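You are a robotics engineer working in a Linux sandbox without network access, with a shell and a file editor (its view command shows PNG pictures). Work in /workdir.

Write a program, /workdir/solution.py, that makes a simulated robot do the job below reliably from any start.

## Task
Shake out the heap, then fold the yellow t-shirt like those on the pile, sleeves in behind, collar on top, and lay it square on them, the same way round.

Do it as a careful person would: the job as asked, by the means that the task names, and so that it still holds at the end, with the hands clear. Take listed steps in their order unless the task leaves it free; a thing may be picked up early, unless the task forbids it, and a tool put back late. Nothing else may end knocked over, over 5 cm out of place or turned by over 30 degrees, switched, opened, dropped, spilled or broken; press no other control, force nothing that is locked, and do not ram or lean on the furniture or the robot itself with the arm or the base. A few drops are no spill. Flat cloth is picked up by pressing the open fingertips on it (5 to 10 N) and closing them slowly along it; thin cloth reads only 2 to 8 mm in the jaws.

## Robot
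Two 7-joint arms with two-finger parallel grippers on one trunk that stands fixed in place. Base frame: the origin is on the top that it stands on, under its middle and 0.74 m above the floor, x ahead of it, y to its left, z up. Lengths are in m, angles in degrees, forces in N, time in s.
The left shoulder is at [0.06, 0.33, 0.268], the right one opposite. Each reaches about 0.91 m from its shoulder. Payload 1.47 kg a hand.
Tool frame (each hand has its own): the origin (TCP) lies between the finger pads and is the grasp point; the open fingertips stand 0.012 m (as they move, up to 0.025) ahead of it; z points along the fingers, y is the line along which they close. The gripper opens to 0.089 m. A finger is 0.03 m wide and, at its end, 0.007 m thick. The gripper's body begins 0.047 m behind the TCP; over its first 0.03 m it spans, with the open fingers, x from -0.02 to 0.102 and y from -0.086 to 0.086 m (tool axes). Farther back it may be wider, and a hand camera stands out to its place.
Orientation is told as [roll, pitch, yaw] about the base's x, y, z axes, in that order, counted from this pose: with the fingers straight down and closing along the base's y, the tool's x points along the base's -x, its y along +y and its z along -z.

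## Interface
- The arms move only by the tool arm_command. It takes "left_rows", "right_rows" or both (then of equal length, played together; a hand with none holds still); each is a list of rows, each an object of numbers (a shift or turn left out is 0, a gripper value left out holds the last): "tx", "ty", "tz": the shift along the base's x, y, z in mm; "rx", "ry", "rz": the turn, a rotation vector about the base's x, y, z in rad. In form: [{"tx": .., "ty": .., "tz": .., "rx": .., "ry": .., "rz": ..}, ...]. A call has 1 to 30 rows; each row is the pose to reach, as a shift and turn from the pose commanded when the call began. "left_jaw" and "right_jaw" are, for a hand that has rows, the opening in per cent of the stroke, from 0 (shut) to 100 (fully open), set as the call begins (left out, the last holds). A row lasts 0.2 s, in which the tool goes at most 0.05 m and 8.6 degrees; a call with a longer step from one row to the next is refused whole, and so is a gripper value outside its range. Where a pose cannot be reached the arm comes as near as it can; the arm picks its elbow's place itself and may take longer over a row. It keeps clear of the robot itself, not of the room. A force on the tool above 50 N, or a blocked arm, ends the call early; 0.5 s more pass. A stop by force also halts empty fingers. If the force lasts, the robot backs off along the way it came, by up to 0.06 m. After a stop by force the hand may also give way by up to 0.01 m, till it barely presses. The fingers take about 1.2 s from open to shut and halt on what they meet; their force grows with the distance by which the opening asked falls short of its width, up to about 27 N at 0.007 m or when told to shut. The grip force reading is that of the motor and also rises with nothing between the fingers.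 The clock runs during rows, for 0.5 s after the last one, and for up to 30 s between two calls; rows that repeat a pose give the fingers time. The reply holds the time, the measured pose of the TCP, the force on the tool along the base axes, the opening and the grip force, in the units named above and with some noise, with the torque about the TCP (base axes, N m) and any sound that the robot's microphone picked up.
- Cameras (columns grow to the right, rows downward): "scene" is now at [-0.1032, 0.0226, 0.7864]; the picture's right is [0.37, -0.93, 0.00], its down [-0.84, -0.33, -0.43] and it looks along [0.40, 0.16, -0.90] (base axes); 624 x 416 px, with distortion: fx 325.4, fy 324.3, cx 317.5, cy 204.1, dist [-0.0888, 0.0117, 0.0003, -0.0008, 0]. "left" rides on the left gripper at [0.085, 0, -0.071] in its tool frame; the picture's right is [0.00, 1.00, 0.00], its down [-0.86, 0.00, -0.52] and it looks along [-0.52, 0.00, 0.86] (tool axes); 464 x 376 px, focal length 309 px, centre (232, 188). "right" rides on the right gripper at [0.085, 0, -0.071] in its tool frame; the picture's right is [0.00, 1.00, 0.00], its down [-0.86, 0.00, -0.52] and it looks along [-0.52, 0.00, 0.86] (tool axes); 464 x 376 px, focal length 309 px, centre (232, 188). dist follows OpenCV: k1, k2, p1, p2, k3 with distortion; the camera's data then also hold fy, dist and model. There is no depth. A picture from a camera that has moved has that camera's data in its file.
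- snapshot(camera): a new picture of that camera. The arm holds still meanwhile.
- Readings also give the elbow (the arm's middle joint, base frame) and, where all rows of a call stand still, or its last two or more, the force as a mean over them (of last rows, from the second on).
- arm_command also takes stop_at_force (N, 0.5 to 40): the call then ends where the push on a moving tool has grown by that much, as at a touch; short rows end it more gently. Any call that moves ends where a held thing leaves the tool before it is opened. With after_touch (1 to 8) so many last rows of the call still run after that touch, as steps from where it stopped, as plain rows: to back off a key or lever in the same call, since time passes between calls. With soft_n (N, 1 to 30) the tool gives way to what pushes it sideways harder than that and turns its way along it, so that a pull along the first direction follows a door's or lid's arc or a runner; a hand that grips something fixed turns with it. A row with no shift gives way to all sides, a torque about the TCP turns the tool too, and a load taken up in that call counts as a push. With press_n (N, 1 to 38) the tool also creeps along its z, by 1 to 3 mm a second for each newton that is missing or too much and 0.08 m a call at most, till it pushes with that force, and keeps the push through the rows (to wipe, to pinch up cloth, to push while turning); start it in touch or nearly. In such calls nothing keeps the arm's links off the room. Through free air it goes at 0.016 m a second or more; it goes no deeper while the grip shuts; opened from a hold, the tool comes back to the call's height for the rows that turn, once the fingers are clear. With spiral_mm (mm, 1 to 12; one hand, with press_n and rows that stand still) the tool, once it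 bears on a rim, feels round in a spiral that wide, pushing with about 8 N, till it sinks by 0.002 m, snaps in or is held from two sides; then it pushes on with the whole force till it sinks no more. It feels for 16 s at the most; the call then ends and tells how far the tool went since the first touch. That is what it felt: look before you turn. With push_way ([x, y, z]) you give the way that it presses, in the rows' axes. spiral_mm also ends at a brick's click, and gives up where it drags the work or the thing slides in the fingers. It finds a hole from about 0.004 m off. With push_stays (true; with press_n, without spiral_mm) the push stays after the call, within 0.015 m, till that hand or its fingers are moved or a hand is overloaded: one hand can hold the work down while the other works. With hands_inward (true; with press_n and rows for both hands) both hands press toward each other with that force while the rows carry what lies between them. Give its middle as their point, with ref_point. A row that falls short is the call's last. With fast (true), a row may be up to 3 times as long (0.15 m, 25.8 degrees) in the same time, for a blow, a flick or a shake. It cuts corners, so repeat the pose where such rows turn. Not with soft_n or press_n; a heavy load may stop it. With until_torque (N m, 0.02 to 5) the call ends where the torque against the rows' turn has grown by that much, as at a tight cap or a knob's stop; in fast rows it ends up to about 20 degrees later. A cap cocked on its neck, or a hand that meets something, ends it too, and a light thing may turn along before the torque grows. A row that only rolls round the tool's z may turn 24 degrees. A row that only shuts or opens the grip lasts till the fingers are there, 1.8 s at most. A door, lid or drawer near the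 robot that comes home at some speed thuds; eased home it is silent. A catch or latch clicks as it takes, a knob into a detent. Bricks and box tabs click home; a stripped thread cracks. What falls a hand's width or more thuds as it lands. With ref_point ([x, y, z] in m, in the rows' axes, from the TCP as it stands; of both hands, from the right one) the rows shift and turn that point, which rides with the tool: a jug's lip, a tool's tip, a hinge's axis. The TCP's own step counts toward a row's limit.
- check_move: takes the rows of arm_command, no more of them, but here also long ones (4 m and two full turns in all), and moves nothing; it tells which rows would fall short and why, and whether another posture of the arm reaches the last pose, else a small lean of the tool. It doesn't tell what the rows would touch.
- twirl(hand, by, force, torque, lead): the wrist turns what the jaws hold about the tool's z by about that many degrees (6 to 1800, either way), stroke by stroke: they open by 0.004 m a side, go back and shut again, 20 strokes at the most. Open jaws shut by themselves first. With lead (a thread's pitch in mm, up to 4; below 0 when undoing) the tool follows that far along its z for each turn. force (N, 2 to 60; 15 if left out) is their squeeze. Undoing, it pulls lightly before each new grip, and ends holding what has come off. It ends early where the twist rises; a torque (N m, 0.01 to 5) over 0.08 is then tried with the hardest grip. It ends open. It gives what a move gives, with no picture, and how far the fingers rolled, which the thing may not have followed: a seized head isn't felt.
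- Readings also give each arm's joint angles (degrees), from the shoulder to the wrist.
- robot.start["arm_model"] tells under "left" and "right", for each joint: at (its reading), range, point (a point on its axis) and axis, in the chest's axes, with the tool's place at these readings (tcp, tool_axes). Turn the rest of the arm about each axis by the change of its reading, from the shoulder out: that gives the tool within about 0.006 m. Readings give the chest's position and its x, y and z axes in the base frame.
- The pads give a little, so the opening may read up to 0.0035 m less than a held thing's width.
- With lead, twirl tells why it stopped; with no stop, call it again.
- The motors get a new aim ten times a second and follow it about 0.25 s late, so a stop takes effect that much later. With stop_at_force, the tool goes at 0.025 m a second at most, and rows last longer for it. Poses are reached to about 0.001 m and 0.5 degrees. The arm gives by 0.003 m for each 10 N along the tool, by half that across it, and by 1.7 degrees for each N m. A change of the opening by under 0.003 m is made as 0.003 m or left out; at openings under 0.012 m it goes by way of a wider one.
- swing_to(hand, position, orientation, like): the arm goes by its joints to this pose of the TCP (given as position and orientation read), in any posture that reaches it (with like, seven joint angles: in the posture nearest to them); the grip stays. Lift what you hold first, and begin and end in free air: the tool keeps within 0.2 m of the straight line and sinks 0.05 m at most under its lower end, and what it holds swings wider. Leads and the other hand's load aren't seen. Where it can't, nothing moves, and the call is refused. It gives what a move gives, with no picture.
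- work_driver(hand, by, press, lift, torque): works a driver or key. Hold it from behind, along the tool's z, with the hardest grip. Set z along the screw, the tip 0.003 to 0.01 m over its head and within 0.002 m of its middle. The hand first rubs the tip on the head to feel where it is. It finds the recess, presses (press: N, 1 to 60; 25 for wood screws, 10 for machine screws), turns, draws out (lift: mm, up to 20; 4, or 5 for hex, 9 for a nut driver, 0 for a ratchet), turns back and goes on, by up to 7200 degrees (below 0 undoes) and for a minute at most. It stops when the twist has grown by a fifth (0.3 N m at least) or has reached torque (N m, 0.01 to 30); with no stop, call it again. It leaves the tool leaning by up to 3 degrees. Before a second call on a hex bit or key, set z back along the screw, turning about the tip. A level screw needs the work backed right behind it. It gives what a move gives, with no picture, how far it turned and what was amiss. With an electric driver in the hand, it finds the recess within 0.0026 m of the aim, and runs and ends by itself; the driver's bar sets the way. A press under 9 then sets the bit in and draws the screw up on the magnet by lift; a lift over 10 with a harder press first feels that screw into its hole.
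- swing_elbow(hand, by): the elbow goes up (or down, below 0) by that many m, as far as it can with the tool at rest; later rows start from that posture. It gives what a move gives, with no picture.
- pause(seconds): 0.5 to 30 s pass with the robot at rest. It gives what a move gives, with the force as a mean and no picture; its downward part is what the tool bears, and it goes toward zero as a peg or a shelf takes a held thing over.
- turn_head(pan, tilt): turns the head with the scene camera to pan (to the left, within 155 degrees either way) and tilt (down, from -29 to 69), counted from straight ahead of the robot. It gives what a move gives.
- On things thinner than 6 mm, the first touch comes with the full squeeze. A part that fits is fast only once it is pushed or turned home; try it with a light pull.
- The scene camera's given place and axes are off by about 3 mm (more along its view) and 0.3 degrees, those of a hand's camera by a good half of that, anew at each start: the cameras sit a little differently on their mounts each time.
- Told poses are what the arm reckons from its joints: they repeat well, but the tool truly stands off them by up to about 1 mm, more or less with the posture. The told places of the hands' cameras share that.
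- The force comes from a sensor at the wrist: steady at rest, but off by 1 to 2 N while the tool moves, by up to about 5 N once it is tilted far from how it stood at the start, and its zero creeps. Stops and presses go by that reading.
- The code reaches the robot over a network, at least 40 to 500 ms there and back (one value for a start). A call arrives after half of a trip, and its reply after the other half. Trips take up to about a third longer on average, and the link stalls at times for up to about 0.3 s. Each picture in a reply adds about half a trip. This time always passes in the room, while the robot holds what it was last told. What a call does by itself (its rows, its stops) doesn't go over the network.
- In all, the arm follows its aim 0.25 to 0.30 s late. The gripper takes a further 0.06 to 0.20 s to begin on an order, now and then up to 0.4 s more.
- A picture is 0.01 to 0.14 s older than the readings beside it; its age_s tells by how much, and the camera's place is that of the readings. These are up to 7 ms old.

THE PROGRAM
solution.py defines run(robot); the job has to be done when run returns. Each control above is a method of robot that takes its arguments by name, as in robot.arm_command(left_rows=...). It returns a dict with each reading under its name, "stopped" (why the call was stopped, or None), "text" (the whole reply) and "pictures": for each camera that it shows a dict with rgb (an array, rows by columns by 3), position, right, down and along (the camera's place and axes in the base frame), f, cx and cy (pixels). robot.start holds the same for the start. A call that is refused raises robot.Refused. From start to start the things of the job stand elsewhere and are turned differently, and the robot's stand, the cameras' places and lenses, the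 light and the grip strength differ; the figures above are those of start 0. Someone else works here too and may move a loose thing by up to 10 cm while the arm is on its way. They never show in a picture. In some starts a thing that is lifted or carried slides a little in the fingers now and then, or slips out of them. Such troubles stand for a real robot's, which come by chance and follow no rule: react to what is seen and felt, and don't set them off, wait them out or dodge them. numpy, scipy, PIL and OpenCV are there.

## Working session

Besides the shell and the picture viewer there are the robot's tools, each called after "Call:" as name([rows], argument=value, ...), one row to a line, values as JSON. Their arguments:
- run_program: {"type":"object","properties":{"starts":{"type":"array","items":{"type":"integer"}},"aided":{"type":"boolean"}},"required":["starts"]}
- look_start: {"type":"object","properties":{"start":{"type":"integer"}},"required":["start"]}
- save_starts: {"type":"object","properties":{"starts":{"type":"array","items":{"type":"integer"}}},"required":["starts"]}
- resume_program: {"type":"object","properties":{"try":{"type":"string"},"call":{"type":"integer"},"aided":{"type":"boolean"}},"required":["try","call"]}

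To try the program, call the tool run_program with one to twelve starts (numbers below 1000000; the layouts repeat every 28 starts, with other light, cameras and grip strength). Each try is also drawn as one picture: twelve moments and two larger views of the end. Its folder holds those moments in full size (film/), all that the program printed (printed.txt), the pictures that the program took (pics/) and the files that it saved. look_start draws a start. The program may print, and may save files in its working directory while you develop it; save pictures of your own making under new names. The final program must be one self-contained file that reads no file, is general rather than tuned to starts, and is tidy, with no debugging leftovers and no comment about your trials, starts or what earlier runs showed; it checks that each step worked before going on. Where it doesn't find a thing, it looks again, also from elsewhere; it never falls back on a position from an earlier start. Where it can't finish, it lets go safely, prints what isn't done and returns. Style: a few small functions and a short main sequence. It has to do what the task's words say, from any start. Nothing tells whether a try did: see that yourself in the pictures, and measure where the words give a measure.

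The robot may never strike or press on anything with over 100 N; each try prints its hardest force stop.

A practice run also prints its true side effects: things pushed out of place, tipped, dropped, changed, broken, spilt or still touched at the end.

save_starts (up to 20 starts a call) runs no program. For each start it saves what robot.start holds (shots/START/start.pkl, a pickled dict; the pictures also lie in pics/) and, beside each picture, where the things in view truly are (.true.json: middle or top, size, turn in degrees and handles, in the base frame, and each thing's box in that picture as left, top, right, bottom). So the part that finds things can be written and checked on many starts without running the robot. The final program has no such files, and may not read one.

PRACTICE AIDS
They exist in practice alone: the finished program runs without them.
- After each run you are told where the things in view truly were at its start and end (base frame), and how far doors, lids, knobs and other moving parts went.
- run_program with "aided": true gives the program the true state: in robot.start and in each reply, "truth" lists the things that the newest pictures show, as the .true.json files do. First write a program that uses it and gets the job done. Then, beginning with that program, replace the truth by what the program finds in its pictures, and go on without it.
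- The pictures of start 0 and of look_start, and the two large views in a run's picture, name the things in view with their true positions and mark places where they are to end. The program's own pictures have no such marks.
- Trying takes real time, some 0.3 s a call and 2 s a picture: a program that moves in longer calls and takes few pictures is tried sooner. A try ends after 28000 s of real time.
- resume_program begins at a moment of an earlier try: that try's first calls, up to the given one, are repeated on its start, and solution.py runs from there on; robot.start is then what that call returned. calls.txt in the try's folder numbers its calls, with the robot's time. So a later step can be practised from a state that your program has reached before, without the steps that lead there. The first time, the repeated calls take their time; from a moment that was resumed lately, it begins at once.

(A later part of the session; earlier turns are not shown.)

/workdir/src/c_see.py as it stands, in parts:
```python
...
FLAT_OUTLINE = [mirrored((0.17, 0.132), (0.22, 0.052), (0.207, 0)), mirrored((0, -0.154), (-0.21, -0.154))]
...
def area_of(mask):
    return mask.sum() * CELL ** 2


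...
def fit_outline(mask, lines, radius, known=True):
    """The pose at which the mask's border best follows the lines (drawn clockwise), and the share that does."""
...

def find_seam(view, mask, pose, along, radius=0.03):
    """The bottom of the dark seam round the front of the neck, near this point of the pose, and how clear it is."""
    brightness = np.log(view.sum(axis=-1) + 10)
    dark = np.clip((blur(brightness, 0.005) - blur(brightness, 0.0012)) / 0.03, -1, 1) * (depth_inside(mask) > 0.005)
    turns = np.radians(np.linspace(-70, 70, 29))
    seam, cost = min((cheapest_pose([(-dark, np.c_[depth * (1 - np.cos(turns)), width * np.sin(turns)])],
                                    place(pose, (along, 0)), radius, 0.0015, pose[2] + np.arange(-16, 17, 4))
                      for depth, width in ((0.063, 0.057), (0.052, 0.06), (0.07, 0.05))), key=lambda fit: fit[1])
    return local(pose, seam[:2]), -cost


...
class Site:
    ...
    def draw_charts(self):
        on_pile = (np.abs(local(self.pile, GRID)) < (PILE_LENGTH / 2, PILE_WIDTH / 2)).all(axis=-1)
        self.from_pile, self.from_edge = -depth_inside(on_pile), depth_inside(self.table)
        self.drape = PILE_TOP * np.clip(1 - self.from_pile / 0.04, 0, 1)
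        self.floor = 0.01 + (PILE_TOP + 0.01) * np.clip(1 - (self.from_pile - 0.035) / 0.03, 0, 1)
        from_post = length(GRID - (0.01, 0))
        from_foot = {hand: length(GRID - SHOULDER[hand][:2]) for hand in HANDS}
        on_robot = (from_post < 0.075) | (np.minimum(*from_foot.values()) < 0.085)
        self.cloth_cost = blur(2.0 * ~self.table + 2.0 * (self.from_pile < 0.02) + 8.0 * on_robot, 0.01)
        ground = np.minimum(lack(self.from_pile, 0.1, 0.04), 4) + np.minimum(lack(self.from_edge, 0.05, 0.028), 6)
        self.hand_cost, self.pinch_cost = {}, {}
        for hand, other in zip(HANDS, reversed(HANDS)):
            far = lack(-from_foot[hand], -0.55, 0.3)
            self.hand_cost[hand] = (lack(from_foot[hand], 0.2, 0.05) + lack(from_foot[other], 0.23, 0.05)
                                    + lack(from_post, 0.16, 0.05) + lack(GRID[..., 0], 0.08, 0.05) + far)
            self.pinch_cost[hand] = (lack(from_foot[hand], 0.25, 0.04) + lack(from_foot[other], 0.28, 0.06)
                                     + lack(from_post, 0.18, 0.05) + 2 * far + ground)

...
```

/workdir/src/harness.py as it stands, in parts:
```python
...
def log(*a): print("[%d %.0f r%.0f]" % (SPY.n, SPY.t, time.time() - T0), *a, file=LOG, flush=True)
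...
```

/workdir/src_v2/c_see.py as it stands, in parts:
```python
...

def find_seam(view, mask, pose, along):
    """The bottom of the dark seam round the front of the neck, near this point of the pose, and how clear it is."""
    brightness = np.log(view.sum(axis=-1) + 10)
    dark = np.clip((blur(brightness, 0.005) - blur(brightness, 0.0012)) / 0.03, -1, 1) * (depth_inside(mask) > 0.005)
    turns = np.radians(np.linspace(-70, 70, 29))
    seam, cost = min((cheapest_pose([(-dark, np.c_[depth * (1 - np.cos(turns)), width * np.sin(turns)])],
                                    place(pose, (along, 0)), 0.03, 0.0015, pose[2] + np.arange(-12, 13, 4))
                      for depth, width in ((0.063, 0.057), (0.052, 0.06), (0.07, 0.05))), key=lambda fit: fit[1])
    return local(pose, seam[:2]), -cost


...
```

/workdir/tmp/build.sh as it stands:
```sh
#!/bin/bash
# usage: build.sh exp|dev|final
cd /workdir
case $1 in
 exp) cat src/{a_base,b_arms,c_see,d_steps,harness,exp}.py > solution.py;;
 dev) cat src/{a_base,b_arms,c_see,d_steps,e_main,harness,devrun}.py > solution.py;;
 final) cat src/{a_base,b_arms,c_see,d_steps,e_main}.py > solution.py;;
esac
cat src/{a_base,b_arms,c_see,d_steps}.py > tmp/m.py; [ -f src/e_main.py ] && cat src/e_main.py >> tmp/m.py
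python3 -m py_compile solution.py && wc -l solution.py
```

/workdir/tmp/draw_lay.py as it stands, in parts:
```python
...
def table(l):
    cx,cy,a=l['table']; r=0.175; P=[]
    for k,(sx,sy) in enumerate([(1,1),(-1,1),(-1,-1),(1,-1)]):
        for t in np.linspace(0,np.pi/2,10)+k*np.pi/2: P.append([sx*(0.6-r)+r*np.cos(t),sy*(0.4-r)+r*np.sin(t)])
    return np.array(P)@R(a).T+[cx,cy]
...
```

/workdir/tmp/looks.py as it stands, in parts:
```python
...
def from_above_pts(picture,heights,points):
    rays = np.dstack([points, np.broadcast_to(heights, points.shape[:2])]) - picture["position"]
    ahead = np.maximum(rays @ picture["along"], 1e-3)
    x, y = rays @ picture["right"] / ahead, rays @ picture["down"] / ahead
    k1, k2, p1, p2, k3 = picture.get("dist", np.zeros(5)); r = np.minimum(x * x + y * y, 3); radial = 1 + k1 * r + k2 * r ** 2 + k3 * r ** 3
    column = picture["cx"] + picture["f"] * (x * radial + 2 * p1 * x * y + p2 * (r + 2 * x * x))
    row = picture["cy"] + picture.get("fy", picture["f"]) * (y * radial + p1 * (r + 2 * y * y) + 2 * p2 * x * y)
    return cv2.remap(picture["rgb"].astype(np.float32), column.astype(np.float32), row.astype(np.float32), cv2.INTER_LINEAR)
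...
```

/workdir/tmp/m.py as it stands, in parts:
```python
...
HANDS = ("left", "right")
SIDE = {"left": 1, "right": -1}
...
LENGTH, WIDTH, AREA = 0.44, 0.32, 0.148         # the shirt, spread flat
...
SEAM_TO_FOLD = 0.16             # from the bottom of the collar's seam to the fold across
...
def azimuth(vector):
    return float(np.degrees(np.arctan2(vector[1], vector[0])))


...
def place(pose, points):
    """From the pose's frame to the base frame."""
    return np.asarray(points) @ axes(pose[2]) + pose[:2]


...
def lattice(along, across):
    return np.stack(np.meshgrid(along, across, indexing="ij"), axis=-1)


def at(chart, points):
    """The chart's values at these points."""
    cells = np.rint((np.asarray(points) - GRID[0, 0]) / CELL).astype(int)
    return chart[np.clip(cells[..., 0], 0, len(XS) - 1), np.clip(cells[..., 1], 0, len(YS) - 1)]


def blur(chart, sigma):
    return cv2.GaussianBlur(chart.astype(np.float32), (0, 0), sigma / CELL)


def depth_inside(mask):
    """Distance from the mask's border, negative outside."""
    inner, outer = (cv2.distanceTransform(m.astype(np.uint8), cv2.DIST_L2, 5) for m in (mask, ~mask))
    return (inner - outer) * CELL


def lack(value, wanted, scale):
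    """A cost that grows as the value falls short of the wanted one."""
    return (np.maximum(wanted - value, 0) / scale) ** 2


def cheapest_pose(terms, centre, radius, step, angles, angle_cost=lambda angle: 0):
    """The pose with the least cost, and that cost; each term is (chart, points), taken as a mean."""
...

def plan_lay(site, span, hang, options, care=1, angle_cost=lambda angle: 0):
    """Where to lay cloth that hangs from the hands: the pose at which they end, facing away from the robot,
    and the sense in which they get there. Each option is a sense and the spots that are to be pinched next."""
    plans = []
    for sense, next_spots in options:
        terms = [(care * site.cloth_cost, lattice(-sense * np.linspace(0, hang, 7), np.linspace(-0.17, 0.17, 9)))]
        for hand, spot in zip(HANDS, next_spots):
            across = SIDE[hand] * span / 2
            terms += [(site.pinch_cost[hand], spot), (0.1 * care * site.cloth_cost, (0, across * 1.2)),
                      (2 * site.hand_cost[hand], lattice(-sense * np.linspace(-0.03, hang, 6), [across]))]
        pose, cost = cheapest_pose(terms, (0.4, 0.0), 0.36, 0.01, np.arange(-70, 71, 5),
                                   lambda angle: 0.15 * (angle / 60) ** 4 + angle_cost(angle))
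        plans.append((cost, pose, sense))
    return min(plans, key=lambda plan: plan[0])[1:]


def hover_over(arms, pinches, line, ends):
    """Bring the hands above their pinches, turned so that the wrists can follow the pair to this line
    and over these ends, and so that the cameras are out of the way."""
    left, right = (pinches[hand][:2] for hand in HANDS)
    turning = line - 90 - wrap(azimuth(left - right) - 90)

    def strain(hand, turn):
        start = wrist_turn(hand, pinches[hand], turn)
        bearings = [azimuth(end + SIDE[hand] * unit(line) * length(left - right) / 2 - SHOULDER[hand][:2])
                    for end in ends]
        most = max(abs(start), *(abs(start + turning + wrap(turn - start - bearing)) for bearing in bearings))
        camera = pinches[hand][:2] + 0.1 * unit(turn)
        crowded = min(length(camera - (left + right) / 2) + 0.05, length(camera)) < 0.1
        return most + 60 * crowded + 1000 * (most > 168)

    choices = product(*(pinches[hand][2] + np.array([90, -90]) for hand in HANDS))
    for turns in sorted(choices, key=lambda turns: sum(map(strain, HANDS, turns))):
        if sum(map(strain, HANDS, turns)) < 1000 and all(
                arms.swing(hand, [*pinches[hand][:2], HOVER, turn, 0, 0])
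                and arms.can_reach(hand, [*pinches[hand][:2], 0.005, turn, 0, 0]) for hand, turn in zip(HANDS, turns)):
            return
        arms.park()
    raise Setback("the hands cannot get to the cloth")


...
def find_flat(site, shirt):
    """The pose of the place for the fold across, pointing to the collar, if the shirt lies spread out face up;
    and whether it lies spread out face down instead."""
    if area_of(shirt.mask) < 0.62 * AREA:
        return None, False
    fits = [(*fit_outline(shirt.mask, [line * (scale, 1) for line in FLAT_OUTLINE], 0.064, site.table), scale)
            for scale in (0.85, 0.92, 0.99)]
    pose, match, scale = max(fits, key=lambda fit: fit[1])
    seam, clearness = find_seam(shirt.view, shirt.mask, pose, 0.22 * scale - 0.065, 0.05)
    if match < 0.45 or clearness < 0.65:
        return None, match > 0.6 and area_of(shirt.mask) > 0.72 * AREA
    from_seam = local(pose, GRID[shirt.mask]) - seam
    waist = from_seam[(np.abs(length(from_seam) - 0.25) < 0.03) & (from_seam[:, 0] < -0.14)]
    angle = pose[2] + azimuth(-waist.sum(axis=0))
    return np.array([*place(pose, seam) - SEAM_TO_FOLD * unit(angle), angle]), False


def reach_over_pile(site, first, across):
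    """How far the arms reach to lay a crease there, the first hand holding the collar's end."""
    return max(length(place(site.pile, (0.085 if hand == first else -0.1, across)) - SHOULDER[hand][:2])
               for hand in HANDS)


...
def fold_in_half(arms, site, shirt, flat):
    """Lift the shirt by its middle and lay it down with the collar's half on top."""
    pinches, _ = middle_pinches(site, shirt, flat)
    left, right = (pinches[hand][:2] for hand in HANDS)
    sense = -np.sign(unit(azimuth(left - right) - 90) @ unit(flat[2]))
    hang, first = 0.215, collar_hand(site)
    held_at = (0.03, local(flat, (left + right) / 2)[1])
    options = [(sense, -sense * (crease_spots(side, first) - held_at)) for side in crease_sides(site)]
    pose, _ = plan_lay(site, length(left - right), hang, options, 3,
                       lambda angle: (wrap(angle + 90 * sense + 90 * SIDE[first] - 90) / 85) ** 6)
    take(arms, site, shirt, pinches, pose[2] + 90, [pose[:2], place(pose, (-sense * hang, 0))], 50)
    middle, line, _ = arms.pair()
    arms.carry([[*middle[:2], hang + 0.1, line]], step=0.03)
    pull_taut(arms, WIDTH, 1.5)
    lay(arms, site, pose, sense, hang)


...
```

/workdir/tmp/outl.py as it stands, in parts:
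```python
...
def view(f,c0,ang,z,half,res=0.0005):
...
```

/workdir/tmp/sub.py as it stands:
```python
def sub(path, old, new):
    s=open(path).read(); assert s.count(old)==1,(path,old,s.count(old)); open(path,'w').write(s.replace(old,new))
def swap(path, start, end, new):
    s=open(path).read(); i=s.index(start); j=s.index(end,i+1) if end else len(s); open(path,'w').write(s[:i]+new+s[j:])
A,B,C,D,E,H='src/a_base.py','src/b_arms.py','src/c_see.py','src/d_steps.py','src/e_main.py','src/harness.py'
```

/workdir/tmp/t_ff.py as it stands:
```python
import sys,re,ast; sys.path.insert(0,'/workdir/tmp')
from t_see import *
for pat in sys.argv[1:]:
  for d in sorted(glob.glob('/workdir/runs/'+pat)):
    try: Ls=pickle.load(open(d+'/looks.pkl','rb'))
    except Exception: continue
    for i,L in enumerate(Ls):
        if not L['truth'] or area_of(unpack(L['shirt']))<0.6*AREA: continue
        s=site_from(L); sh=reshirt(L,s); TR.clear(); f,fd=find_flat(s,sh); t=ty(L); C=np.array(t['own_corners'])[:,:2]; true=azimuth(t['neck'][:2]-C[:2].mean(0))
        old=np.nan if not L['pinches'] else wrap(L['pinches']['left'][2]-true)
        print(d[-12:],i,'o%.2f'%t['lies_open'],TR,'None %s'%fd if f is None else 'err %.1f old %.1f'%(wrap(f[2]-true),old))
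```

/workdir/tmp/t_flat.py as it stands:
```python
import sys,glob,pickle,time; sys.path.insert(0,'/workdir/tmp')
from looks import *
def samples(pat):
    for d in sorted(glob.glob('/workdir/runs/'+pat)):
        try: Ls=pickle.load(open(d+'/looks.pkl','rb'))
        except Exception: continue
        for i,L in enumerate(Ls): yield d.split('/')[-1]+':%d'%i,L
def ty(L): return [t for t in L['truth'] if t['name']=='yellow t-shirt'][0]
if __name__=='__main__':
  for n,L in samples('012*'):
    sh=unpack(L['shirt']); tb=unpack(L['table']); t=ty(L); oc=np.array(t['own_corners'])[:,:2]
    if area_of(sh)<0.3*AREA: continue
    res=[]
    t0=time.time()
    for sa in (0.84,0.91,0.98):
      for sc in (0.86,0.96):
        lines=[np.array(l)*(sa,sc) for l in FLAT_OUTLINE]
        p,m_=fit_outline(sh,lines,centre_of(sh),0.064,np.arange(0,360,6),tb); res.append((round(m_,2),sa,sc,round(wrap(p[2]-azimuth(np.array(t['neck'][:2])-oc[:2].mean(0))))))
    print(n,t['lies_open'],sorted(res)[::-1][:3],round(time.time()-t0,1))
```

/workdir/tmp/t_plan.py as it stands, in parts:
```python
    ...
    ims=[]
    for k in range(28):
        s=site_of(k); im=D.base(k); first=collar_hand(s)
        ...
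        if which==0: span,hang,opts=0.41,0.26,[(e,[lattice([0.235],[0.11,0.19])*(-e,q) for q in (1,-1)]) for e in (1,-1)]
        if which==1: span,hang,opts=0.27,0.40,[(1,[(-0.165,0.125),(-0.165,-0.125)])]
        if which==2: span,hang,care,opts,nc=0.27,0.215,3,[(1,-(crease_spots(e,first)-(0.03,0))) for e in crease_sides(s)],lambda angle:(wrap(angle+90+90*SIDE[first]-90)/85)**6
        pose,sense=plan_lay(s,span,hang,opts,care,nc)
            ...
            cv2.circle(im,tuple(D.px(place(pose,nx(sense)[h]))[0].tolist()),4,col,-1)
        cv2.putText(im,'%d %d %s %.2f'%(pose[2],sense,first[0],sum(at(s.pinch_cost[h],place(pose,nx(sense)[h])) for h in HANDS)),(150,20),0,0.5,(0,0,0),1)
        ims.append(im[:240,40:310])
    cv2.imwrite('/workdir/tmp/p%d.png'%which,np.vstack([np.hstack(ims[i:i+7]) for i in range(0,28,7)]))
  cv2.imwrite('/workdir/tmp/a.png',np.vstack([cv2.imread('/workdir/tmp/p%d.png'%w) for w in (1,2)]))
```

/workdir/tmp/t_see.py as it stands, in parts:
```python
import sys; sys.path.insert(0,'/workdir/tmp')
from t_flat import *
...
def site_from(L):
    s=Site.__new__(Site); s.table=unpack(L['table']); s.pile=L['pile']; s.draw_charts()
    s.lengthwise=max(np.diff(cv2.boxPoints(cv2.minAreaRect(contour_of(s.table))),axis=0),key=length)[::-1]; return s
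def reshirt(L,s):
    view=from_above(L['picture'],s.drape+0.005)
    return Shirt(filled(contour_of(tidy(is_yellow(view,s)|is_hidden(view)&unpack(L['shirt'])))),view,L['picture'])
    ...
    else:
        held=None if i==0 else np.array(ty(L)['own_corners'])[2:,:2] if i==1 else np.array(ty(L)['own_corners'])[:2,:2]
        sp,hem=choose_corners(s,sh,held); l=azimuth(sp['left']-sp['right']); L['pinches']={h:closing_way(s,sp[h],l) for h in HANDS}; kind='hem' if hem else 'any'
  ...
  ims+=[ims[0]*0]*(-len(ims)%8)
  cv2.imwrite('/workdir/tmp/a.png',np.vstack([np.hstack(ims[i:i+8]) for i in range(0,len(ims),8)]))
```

```bash
cd /workdir; cat > tmp/t_seam.py <<'E'
import sys; sys.path.insert(0,'/workdir/tmp')
from t_see import *
ims=[]
for d,i in (('022_start185',2),('019_start17',2),('022_start190',2),('022_start185',3),('022_start184',6),('022_start176',2)):
    L=pickle.load(open('/workdir/runs/'+d+'/looks.pkl','rb'))[i]; s=site_from(L); sh=reshirt(L,s); t=ty(L); C=np.array(t['own_corners'])[:,:2]
    pose=np.array([*t['neck'][:2],azimuth(t['neck'][:2]-C[:2].mean(0))]); a=(np.arange(300)-150)*0.0007
    pts=place(pose,np.stack(np.meshgrid(-a-0.03,-a,indexing='ij'),-1))
    v=from_above_pts(L['picture'],0.005,pts); v=(v*200/np.percentile(v[150:240,100:200,0],60)).clip(0,255).astype(np.uint8)[...,::-1]
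    br=np.log(sh.view.sum(-1)+10); dark=np.clip((blur(br,0.005)-blur(br,0.0012))/0.03,-1,1)*(depth_inside(sh.mask)>0.005)
    ims.append(np.vstack([v,np.repeat((at(dark,pts)*127+128).astype(np.uint8)[...,None],3,-1)]))
cv2.imwrite('/workdir/tmp/a.png',np.hstack(ims))
E
python3 tmp/t_seam.py
```

```text
(no output)
```

View /workdir/tmp/a.png

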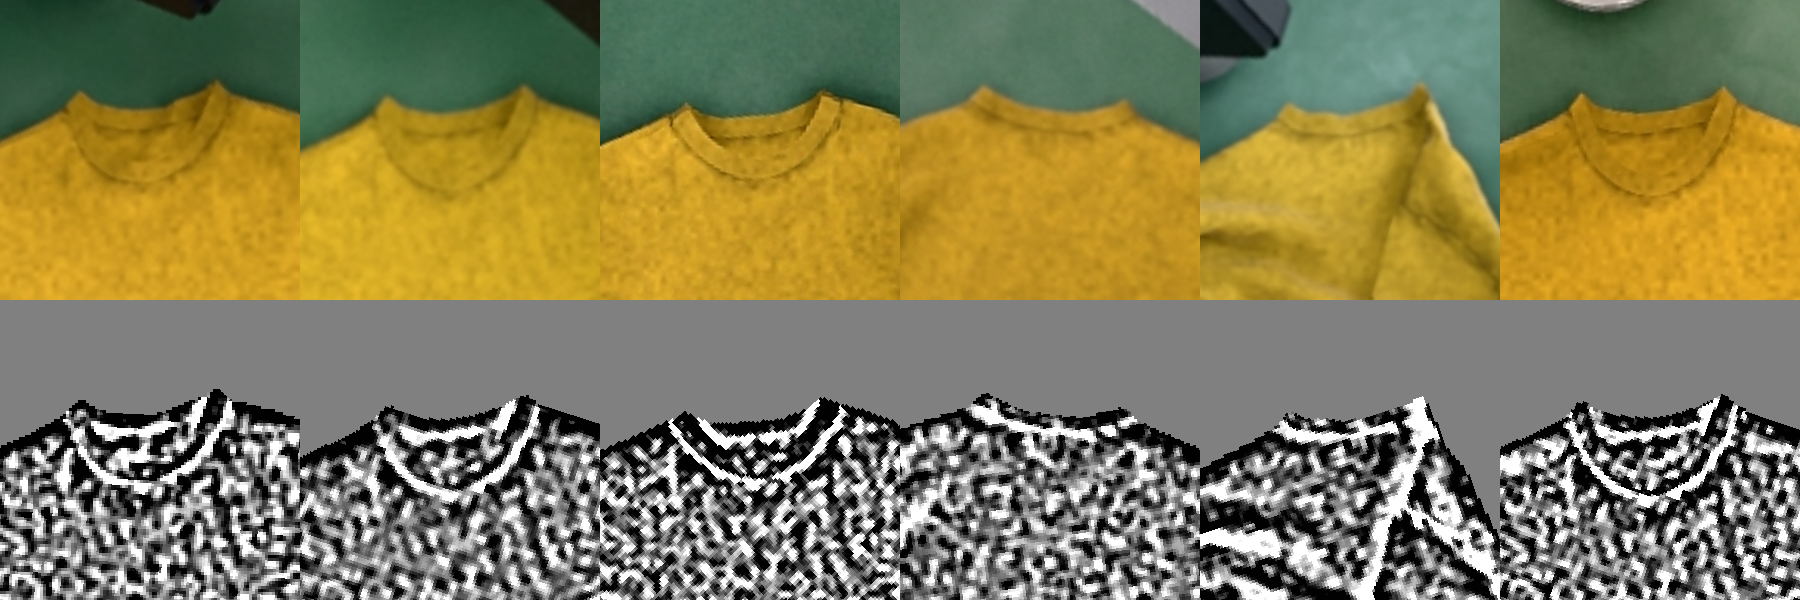

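```bash
cd /workdir; python3 - <<'E'
exec(open('tmp/sub.py').read())
sub(C,'''def find_seam(view, mask, pose, along, radius=0.03):''','''def find_seam(view, mask, pose, along):''')
sub(C,'''radius, 0.0015, pose[2] + np.arange(-16, 17, 4))''','''0.036, 0.0015, pose[2] + np.arange(-16, 17, 4))''')
swap(D,'''    fits = [(*fit_outline(shirt.mask, [line''','''def reach_over_pile''','''    fits = []
    for scale in (0.85, 0.92, 0.99):
        pose, match = fit_outline(shirt.mask, [line * (scale, 1) for line in FLAT_OUTLINE], 0.064, site.table)
        seam, clearness = find_seam(shirt.view, shirt.mask, pose, 0.22 * scale - 0.065)
        fits.append((clearness > 0.62, match, np.array([*place(pose, (seam[0] - SEAM_TO_FOLD, 0)), pose[2]])))
    face_up, match, flat = max(fits, key=lambda fit: fit[:2])
    if face_up and match > 0.45:
        return flat, False
    return None, match > 0.6 and area_of(shirt.mask) > 0.72 * AREA


''')
sub(C,'''        self.cloth_cost = blur(2.0 * ~self.table + 2.0 * (self.from_pile < 0.02) + 8.0 * on_robot, 0.01)
''','''        overhang = 1.5 * ~self.table + lack(self.from_edge, 0, 0.035)
        self.cloth_cost = blur(overhang + 2.0 * (self.from_pile < 0.02) + 8.0 * on_robot, 0.01)
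''')
swap(D,'def plan_lay','def hover_over','''def plan_lay(site, span, hang, options, folded=False, angle_cost=lambda angle: 0):
    """Where to lay cloth that hangs from the hands: the pose at which they end, facing away from the robot,
    and the sense in which they get there. Each option is a sense and the spots that are to be pinched next.
    Folded cloth has to lie level and be let go right at the table."""
    ending = lack(site.from_edge, 0, 0.04) + folded * lack(site.from_pile, 0.075, 0.012).clip(max=8)
    plans = []
    for sense, next_spots in options:
        covered = lattice(-sense * np.linspace(0, hang, 7), np.linspace(-0.17, 0.17, 9))
        terms = [((3 if folded else 1) * site.cloth_cost, covered), (ending, lattice([0], np.linspace(-0.5, 0.5, 9) * span))]
        for hand, spots in zip(HANDS, next_spots):
            track = lattice(-sense * np.linspace(-0.03, hang, 6), [SIDE[hand] * span / 2])
            terms += [(site.pinch_cost[hand], spots), (2 * site.hand_cost[hand], track)]
        pose, cost = cheapest_pose(terms, (0.4, 0.0), 0.36, 0.01, np.arange(-70, 71, 5),
                                   lambda angle: 0.15 * (angle / 60) ** 4 + angle_cost(angle))
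        plans.append((cost, pose, sense))
    return min(plans, key=lambda plan: plan[0])[1:]


''')
sub(D,'hang, options, 3,','hang, options, True,')
s=open('tmp/t_plan.py').read().replace('care=1','care=False').replace('0.215,3,','0.215,True,').replace('0.27,0.40','0.29,0.40').replace('0.27,0.215','0.29,0.215').replace('for w in (1,2)','for w in (1,2)').replace('im[:240,40:310]','im[20:230,40:310]').replace('(150,20)','(170,35)'); open('tmp/t_plan.py','w').write(s)
E
bash tmp/build.sh dev; timeout 280 python3 tmp/t_ff.py '022_*' | grep -v "None False"; timeout 280 python3 tmp/t_plan.py
```

```text
989 solution.py
022_start169 2 o0.78 [0.79, 0.82, 0.72, 0.84, 0.59, 0.84] err 3.1 old 3.1
022_start169 5 o0.81 [0.81, 0.87, 0.75, 0.84, 0.61, 0.79] err 2.8 old 2.8
022_start170 2 o0.80 [0.75, 0.83, 0.74, 0.84, 0.58, 0.8] err 1.6 old 1.6
022_start172 2 o0.76 [0.84, 0.82, 0.61, 0.8, 0.57, 0.67] err 2.1 old 1.1
022_start174 2 o0.82 [0.53, 0.95, 0.52, 0.93, 0.46, 0.92] err -10.1 old -10.1
022_start175 2 o0.81 [0.78, 0.85, 0.61, 0.81, 0.51, 0.82] err 3.9 old 3.9
022_start176 2 o0.95 [0.53, 0.43, 0.53, 0.87, 0.68, 0.94] err 0.7 old 0.7
022_start182 2 o0.89 [0.57, 0.93, 0.64, 0.91, 0.8, 0.91] err 1.8 old 2.8
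022_start184 2 o0.78 [0.72, 0.92, 0.88, 0.9, 0.64, 0.87] err 0.9 old 0.9
022_start184 6 o0.76 [0.66, 0.57, 0.78, 0.58, 0.67, 0.5] None True
022_start185 2 o0.89 [0.58, 0.75, 0.64, 0.36, 0.58, 0.77] err 2.8 old -106.0
022_start185 3 o0.85 [0.63, 0.38, 0.83, 0.4, 0.6, 0.37] None True
022_start185 4 o0.85 [0.63, 0.63, 0.69, 0.59, 0.7, 0.49] err -1.7 old 89.0
022_start185 5 o0.81 [0.7, 0.8, 0.68, 0.82, 0.51, 0.71] err 1.9 old 1.9
022_start187 2 o0.81 [0.56, 0.93, 0.69, 0.95, 0.64, 0.93] err -0.1 old -0.1
022_start190 2 o0.73 [0.75, 0.81, 0.58, 0.78, 0.56, 0.58] err 4.2 old 3.2
```

View /workdir/tmp/a.png

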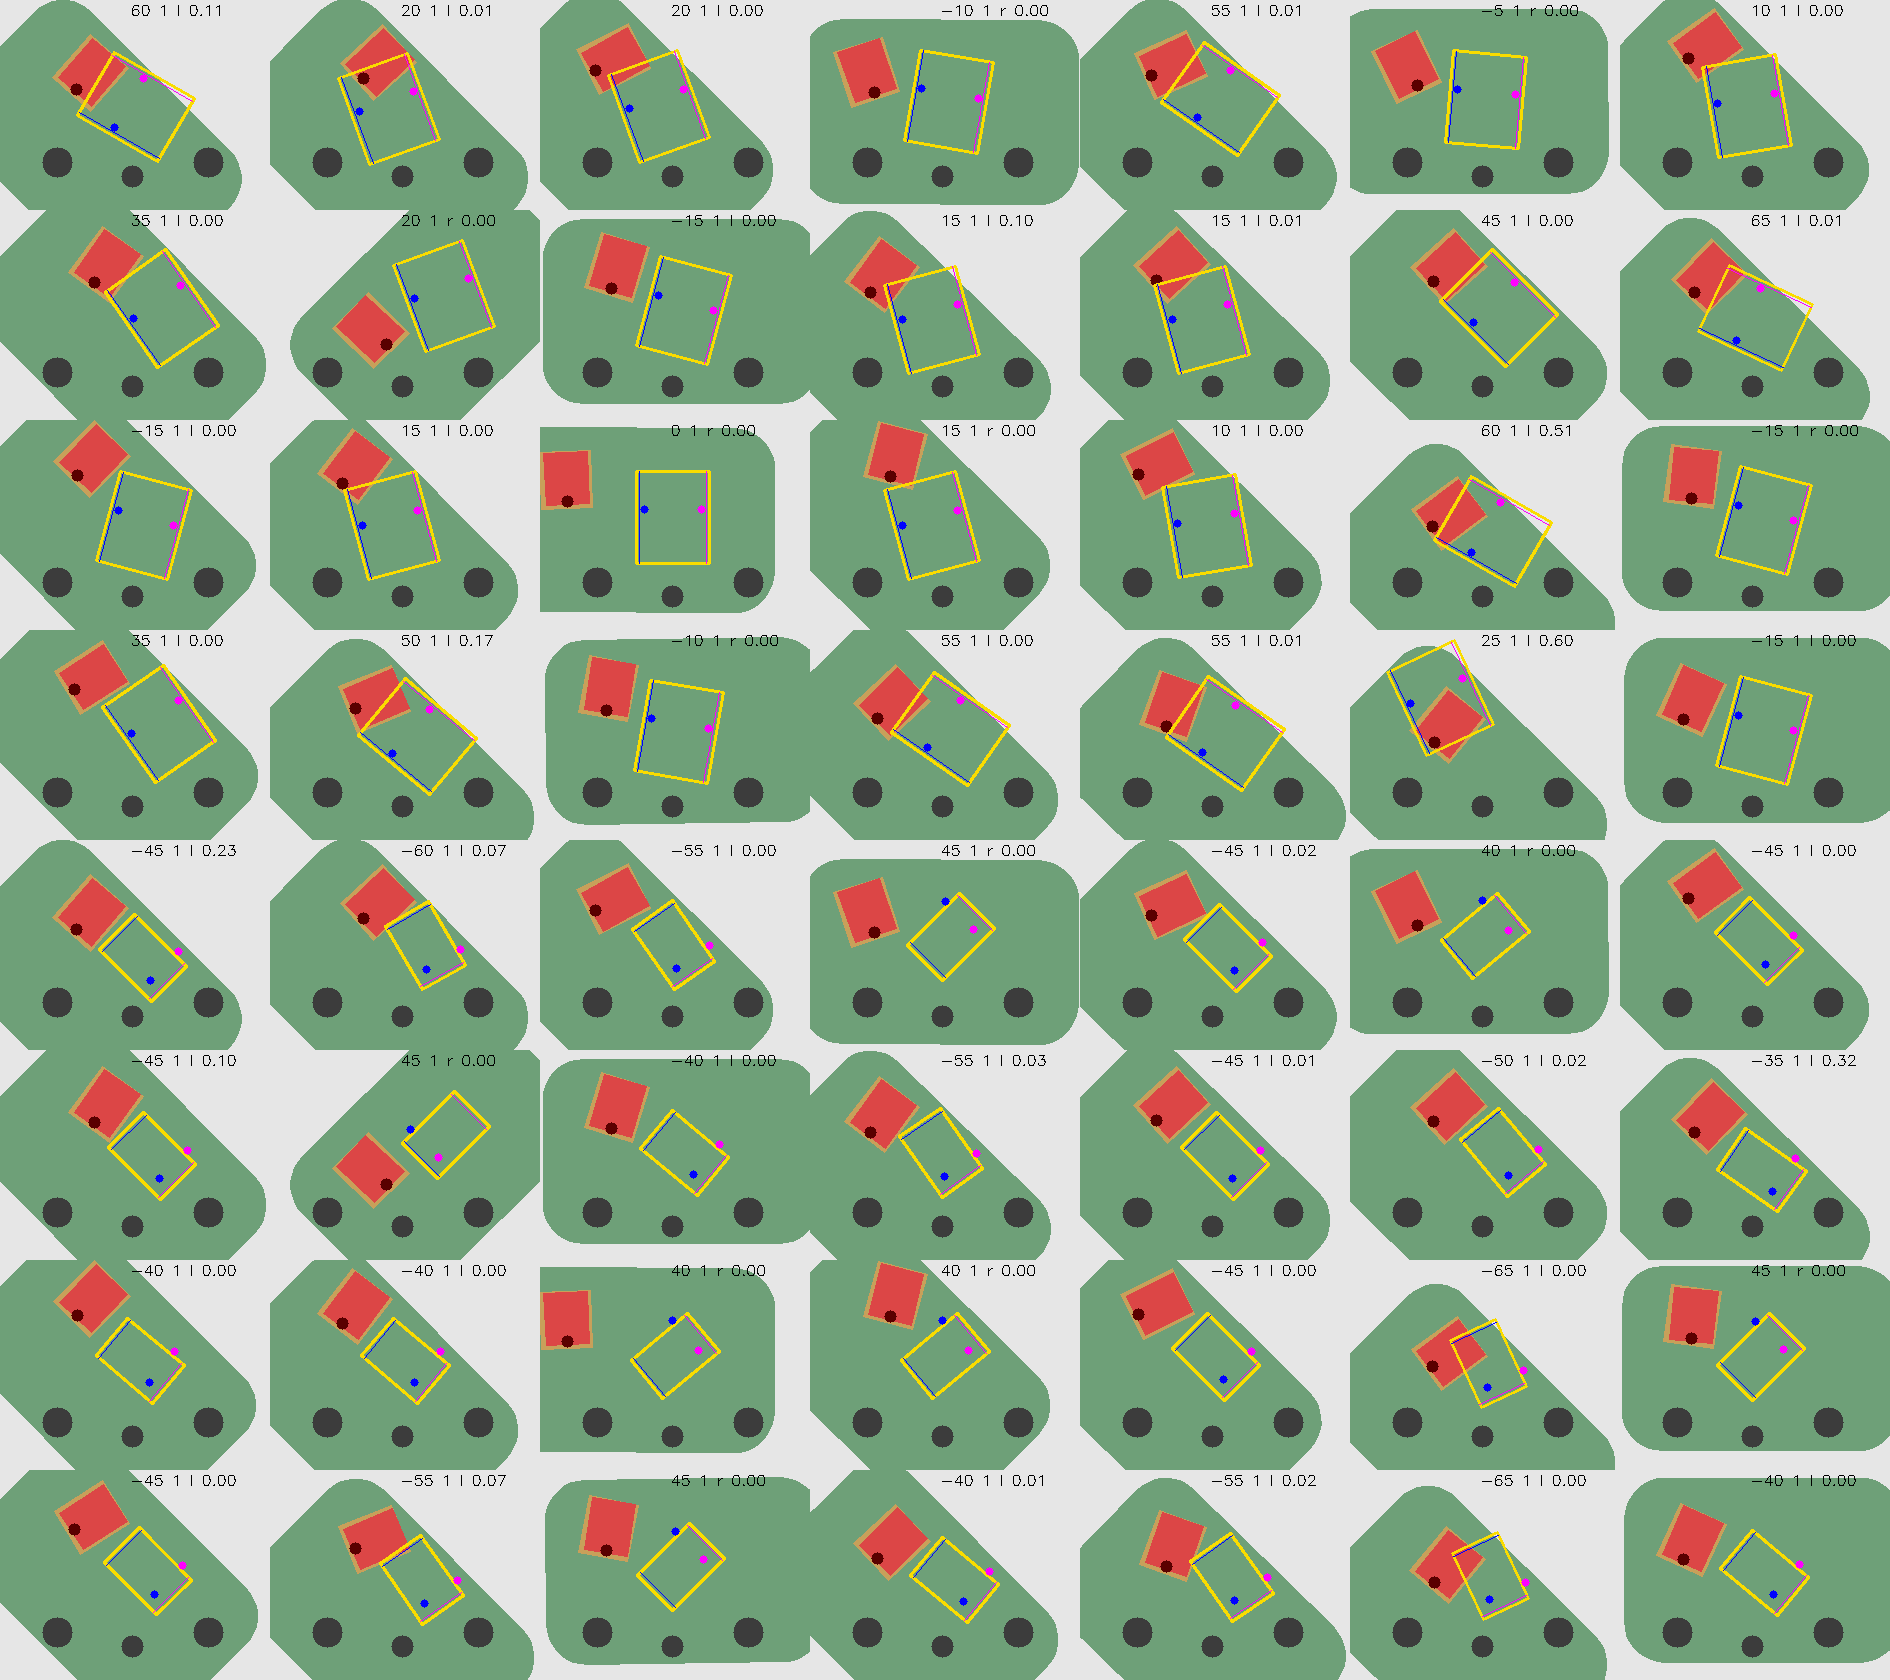

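```bash
cd /workdir; python3 - <<'E'
exec(open('tmp/sub.py').read())
sub(D,'clearness > 0.62, match','clearness > 0.68, match')
sub(C,'lack(self.from_edge, 0, 0.035)','lack(self.from_edge, 0, 0.06)')
sub(D,'''    ending = lack(site.from_edge, 0, 0.04) + folded * lack(site.from_pile, 0.075, 0.012).clip(max=8)
''','''    lying = site.cloth_cost + folded * 150 * site.drape
    ending = lack(site.from_edge, 0, 0.04) + folded * lack(site.from_pile, 0.075, 0.012).clip(max=12)
''')
sub(D,'''        terms = [((3 if folded else 1) * site.cloth_cost, covered), (ending, lattice([0], np.linspace(-0.5, 0.5, 9) * span))]
''','''        terms = [(lying, covered), (10 * site.drape, covered[-2:]),
                 (ending, lattice([0], np.linspace(-span, span, 9) / 2))]
''')
s=open('tmp/t_plan.py').read().replace('for k in range(28):','for k in (0,1,2,4,6,10,11,13,15,19,22,24,25,26):').replace('range(0,28,7)','range(0,14,7)').replace('for w in (1,2)','for w in (0,1,2)'); open('tmp/t_plan.py','w').write(s)
E
bash tmp/build.sh dev; timeout 280 python3 tmp/t_plan.py
```

```text
991 solution.py
```

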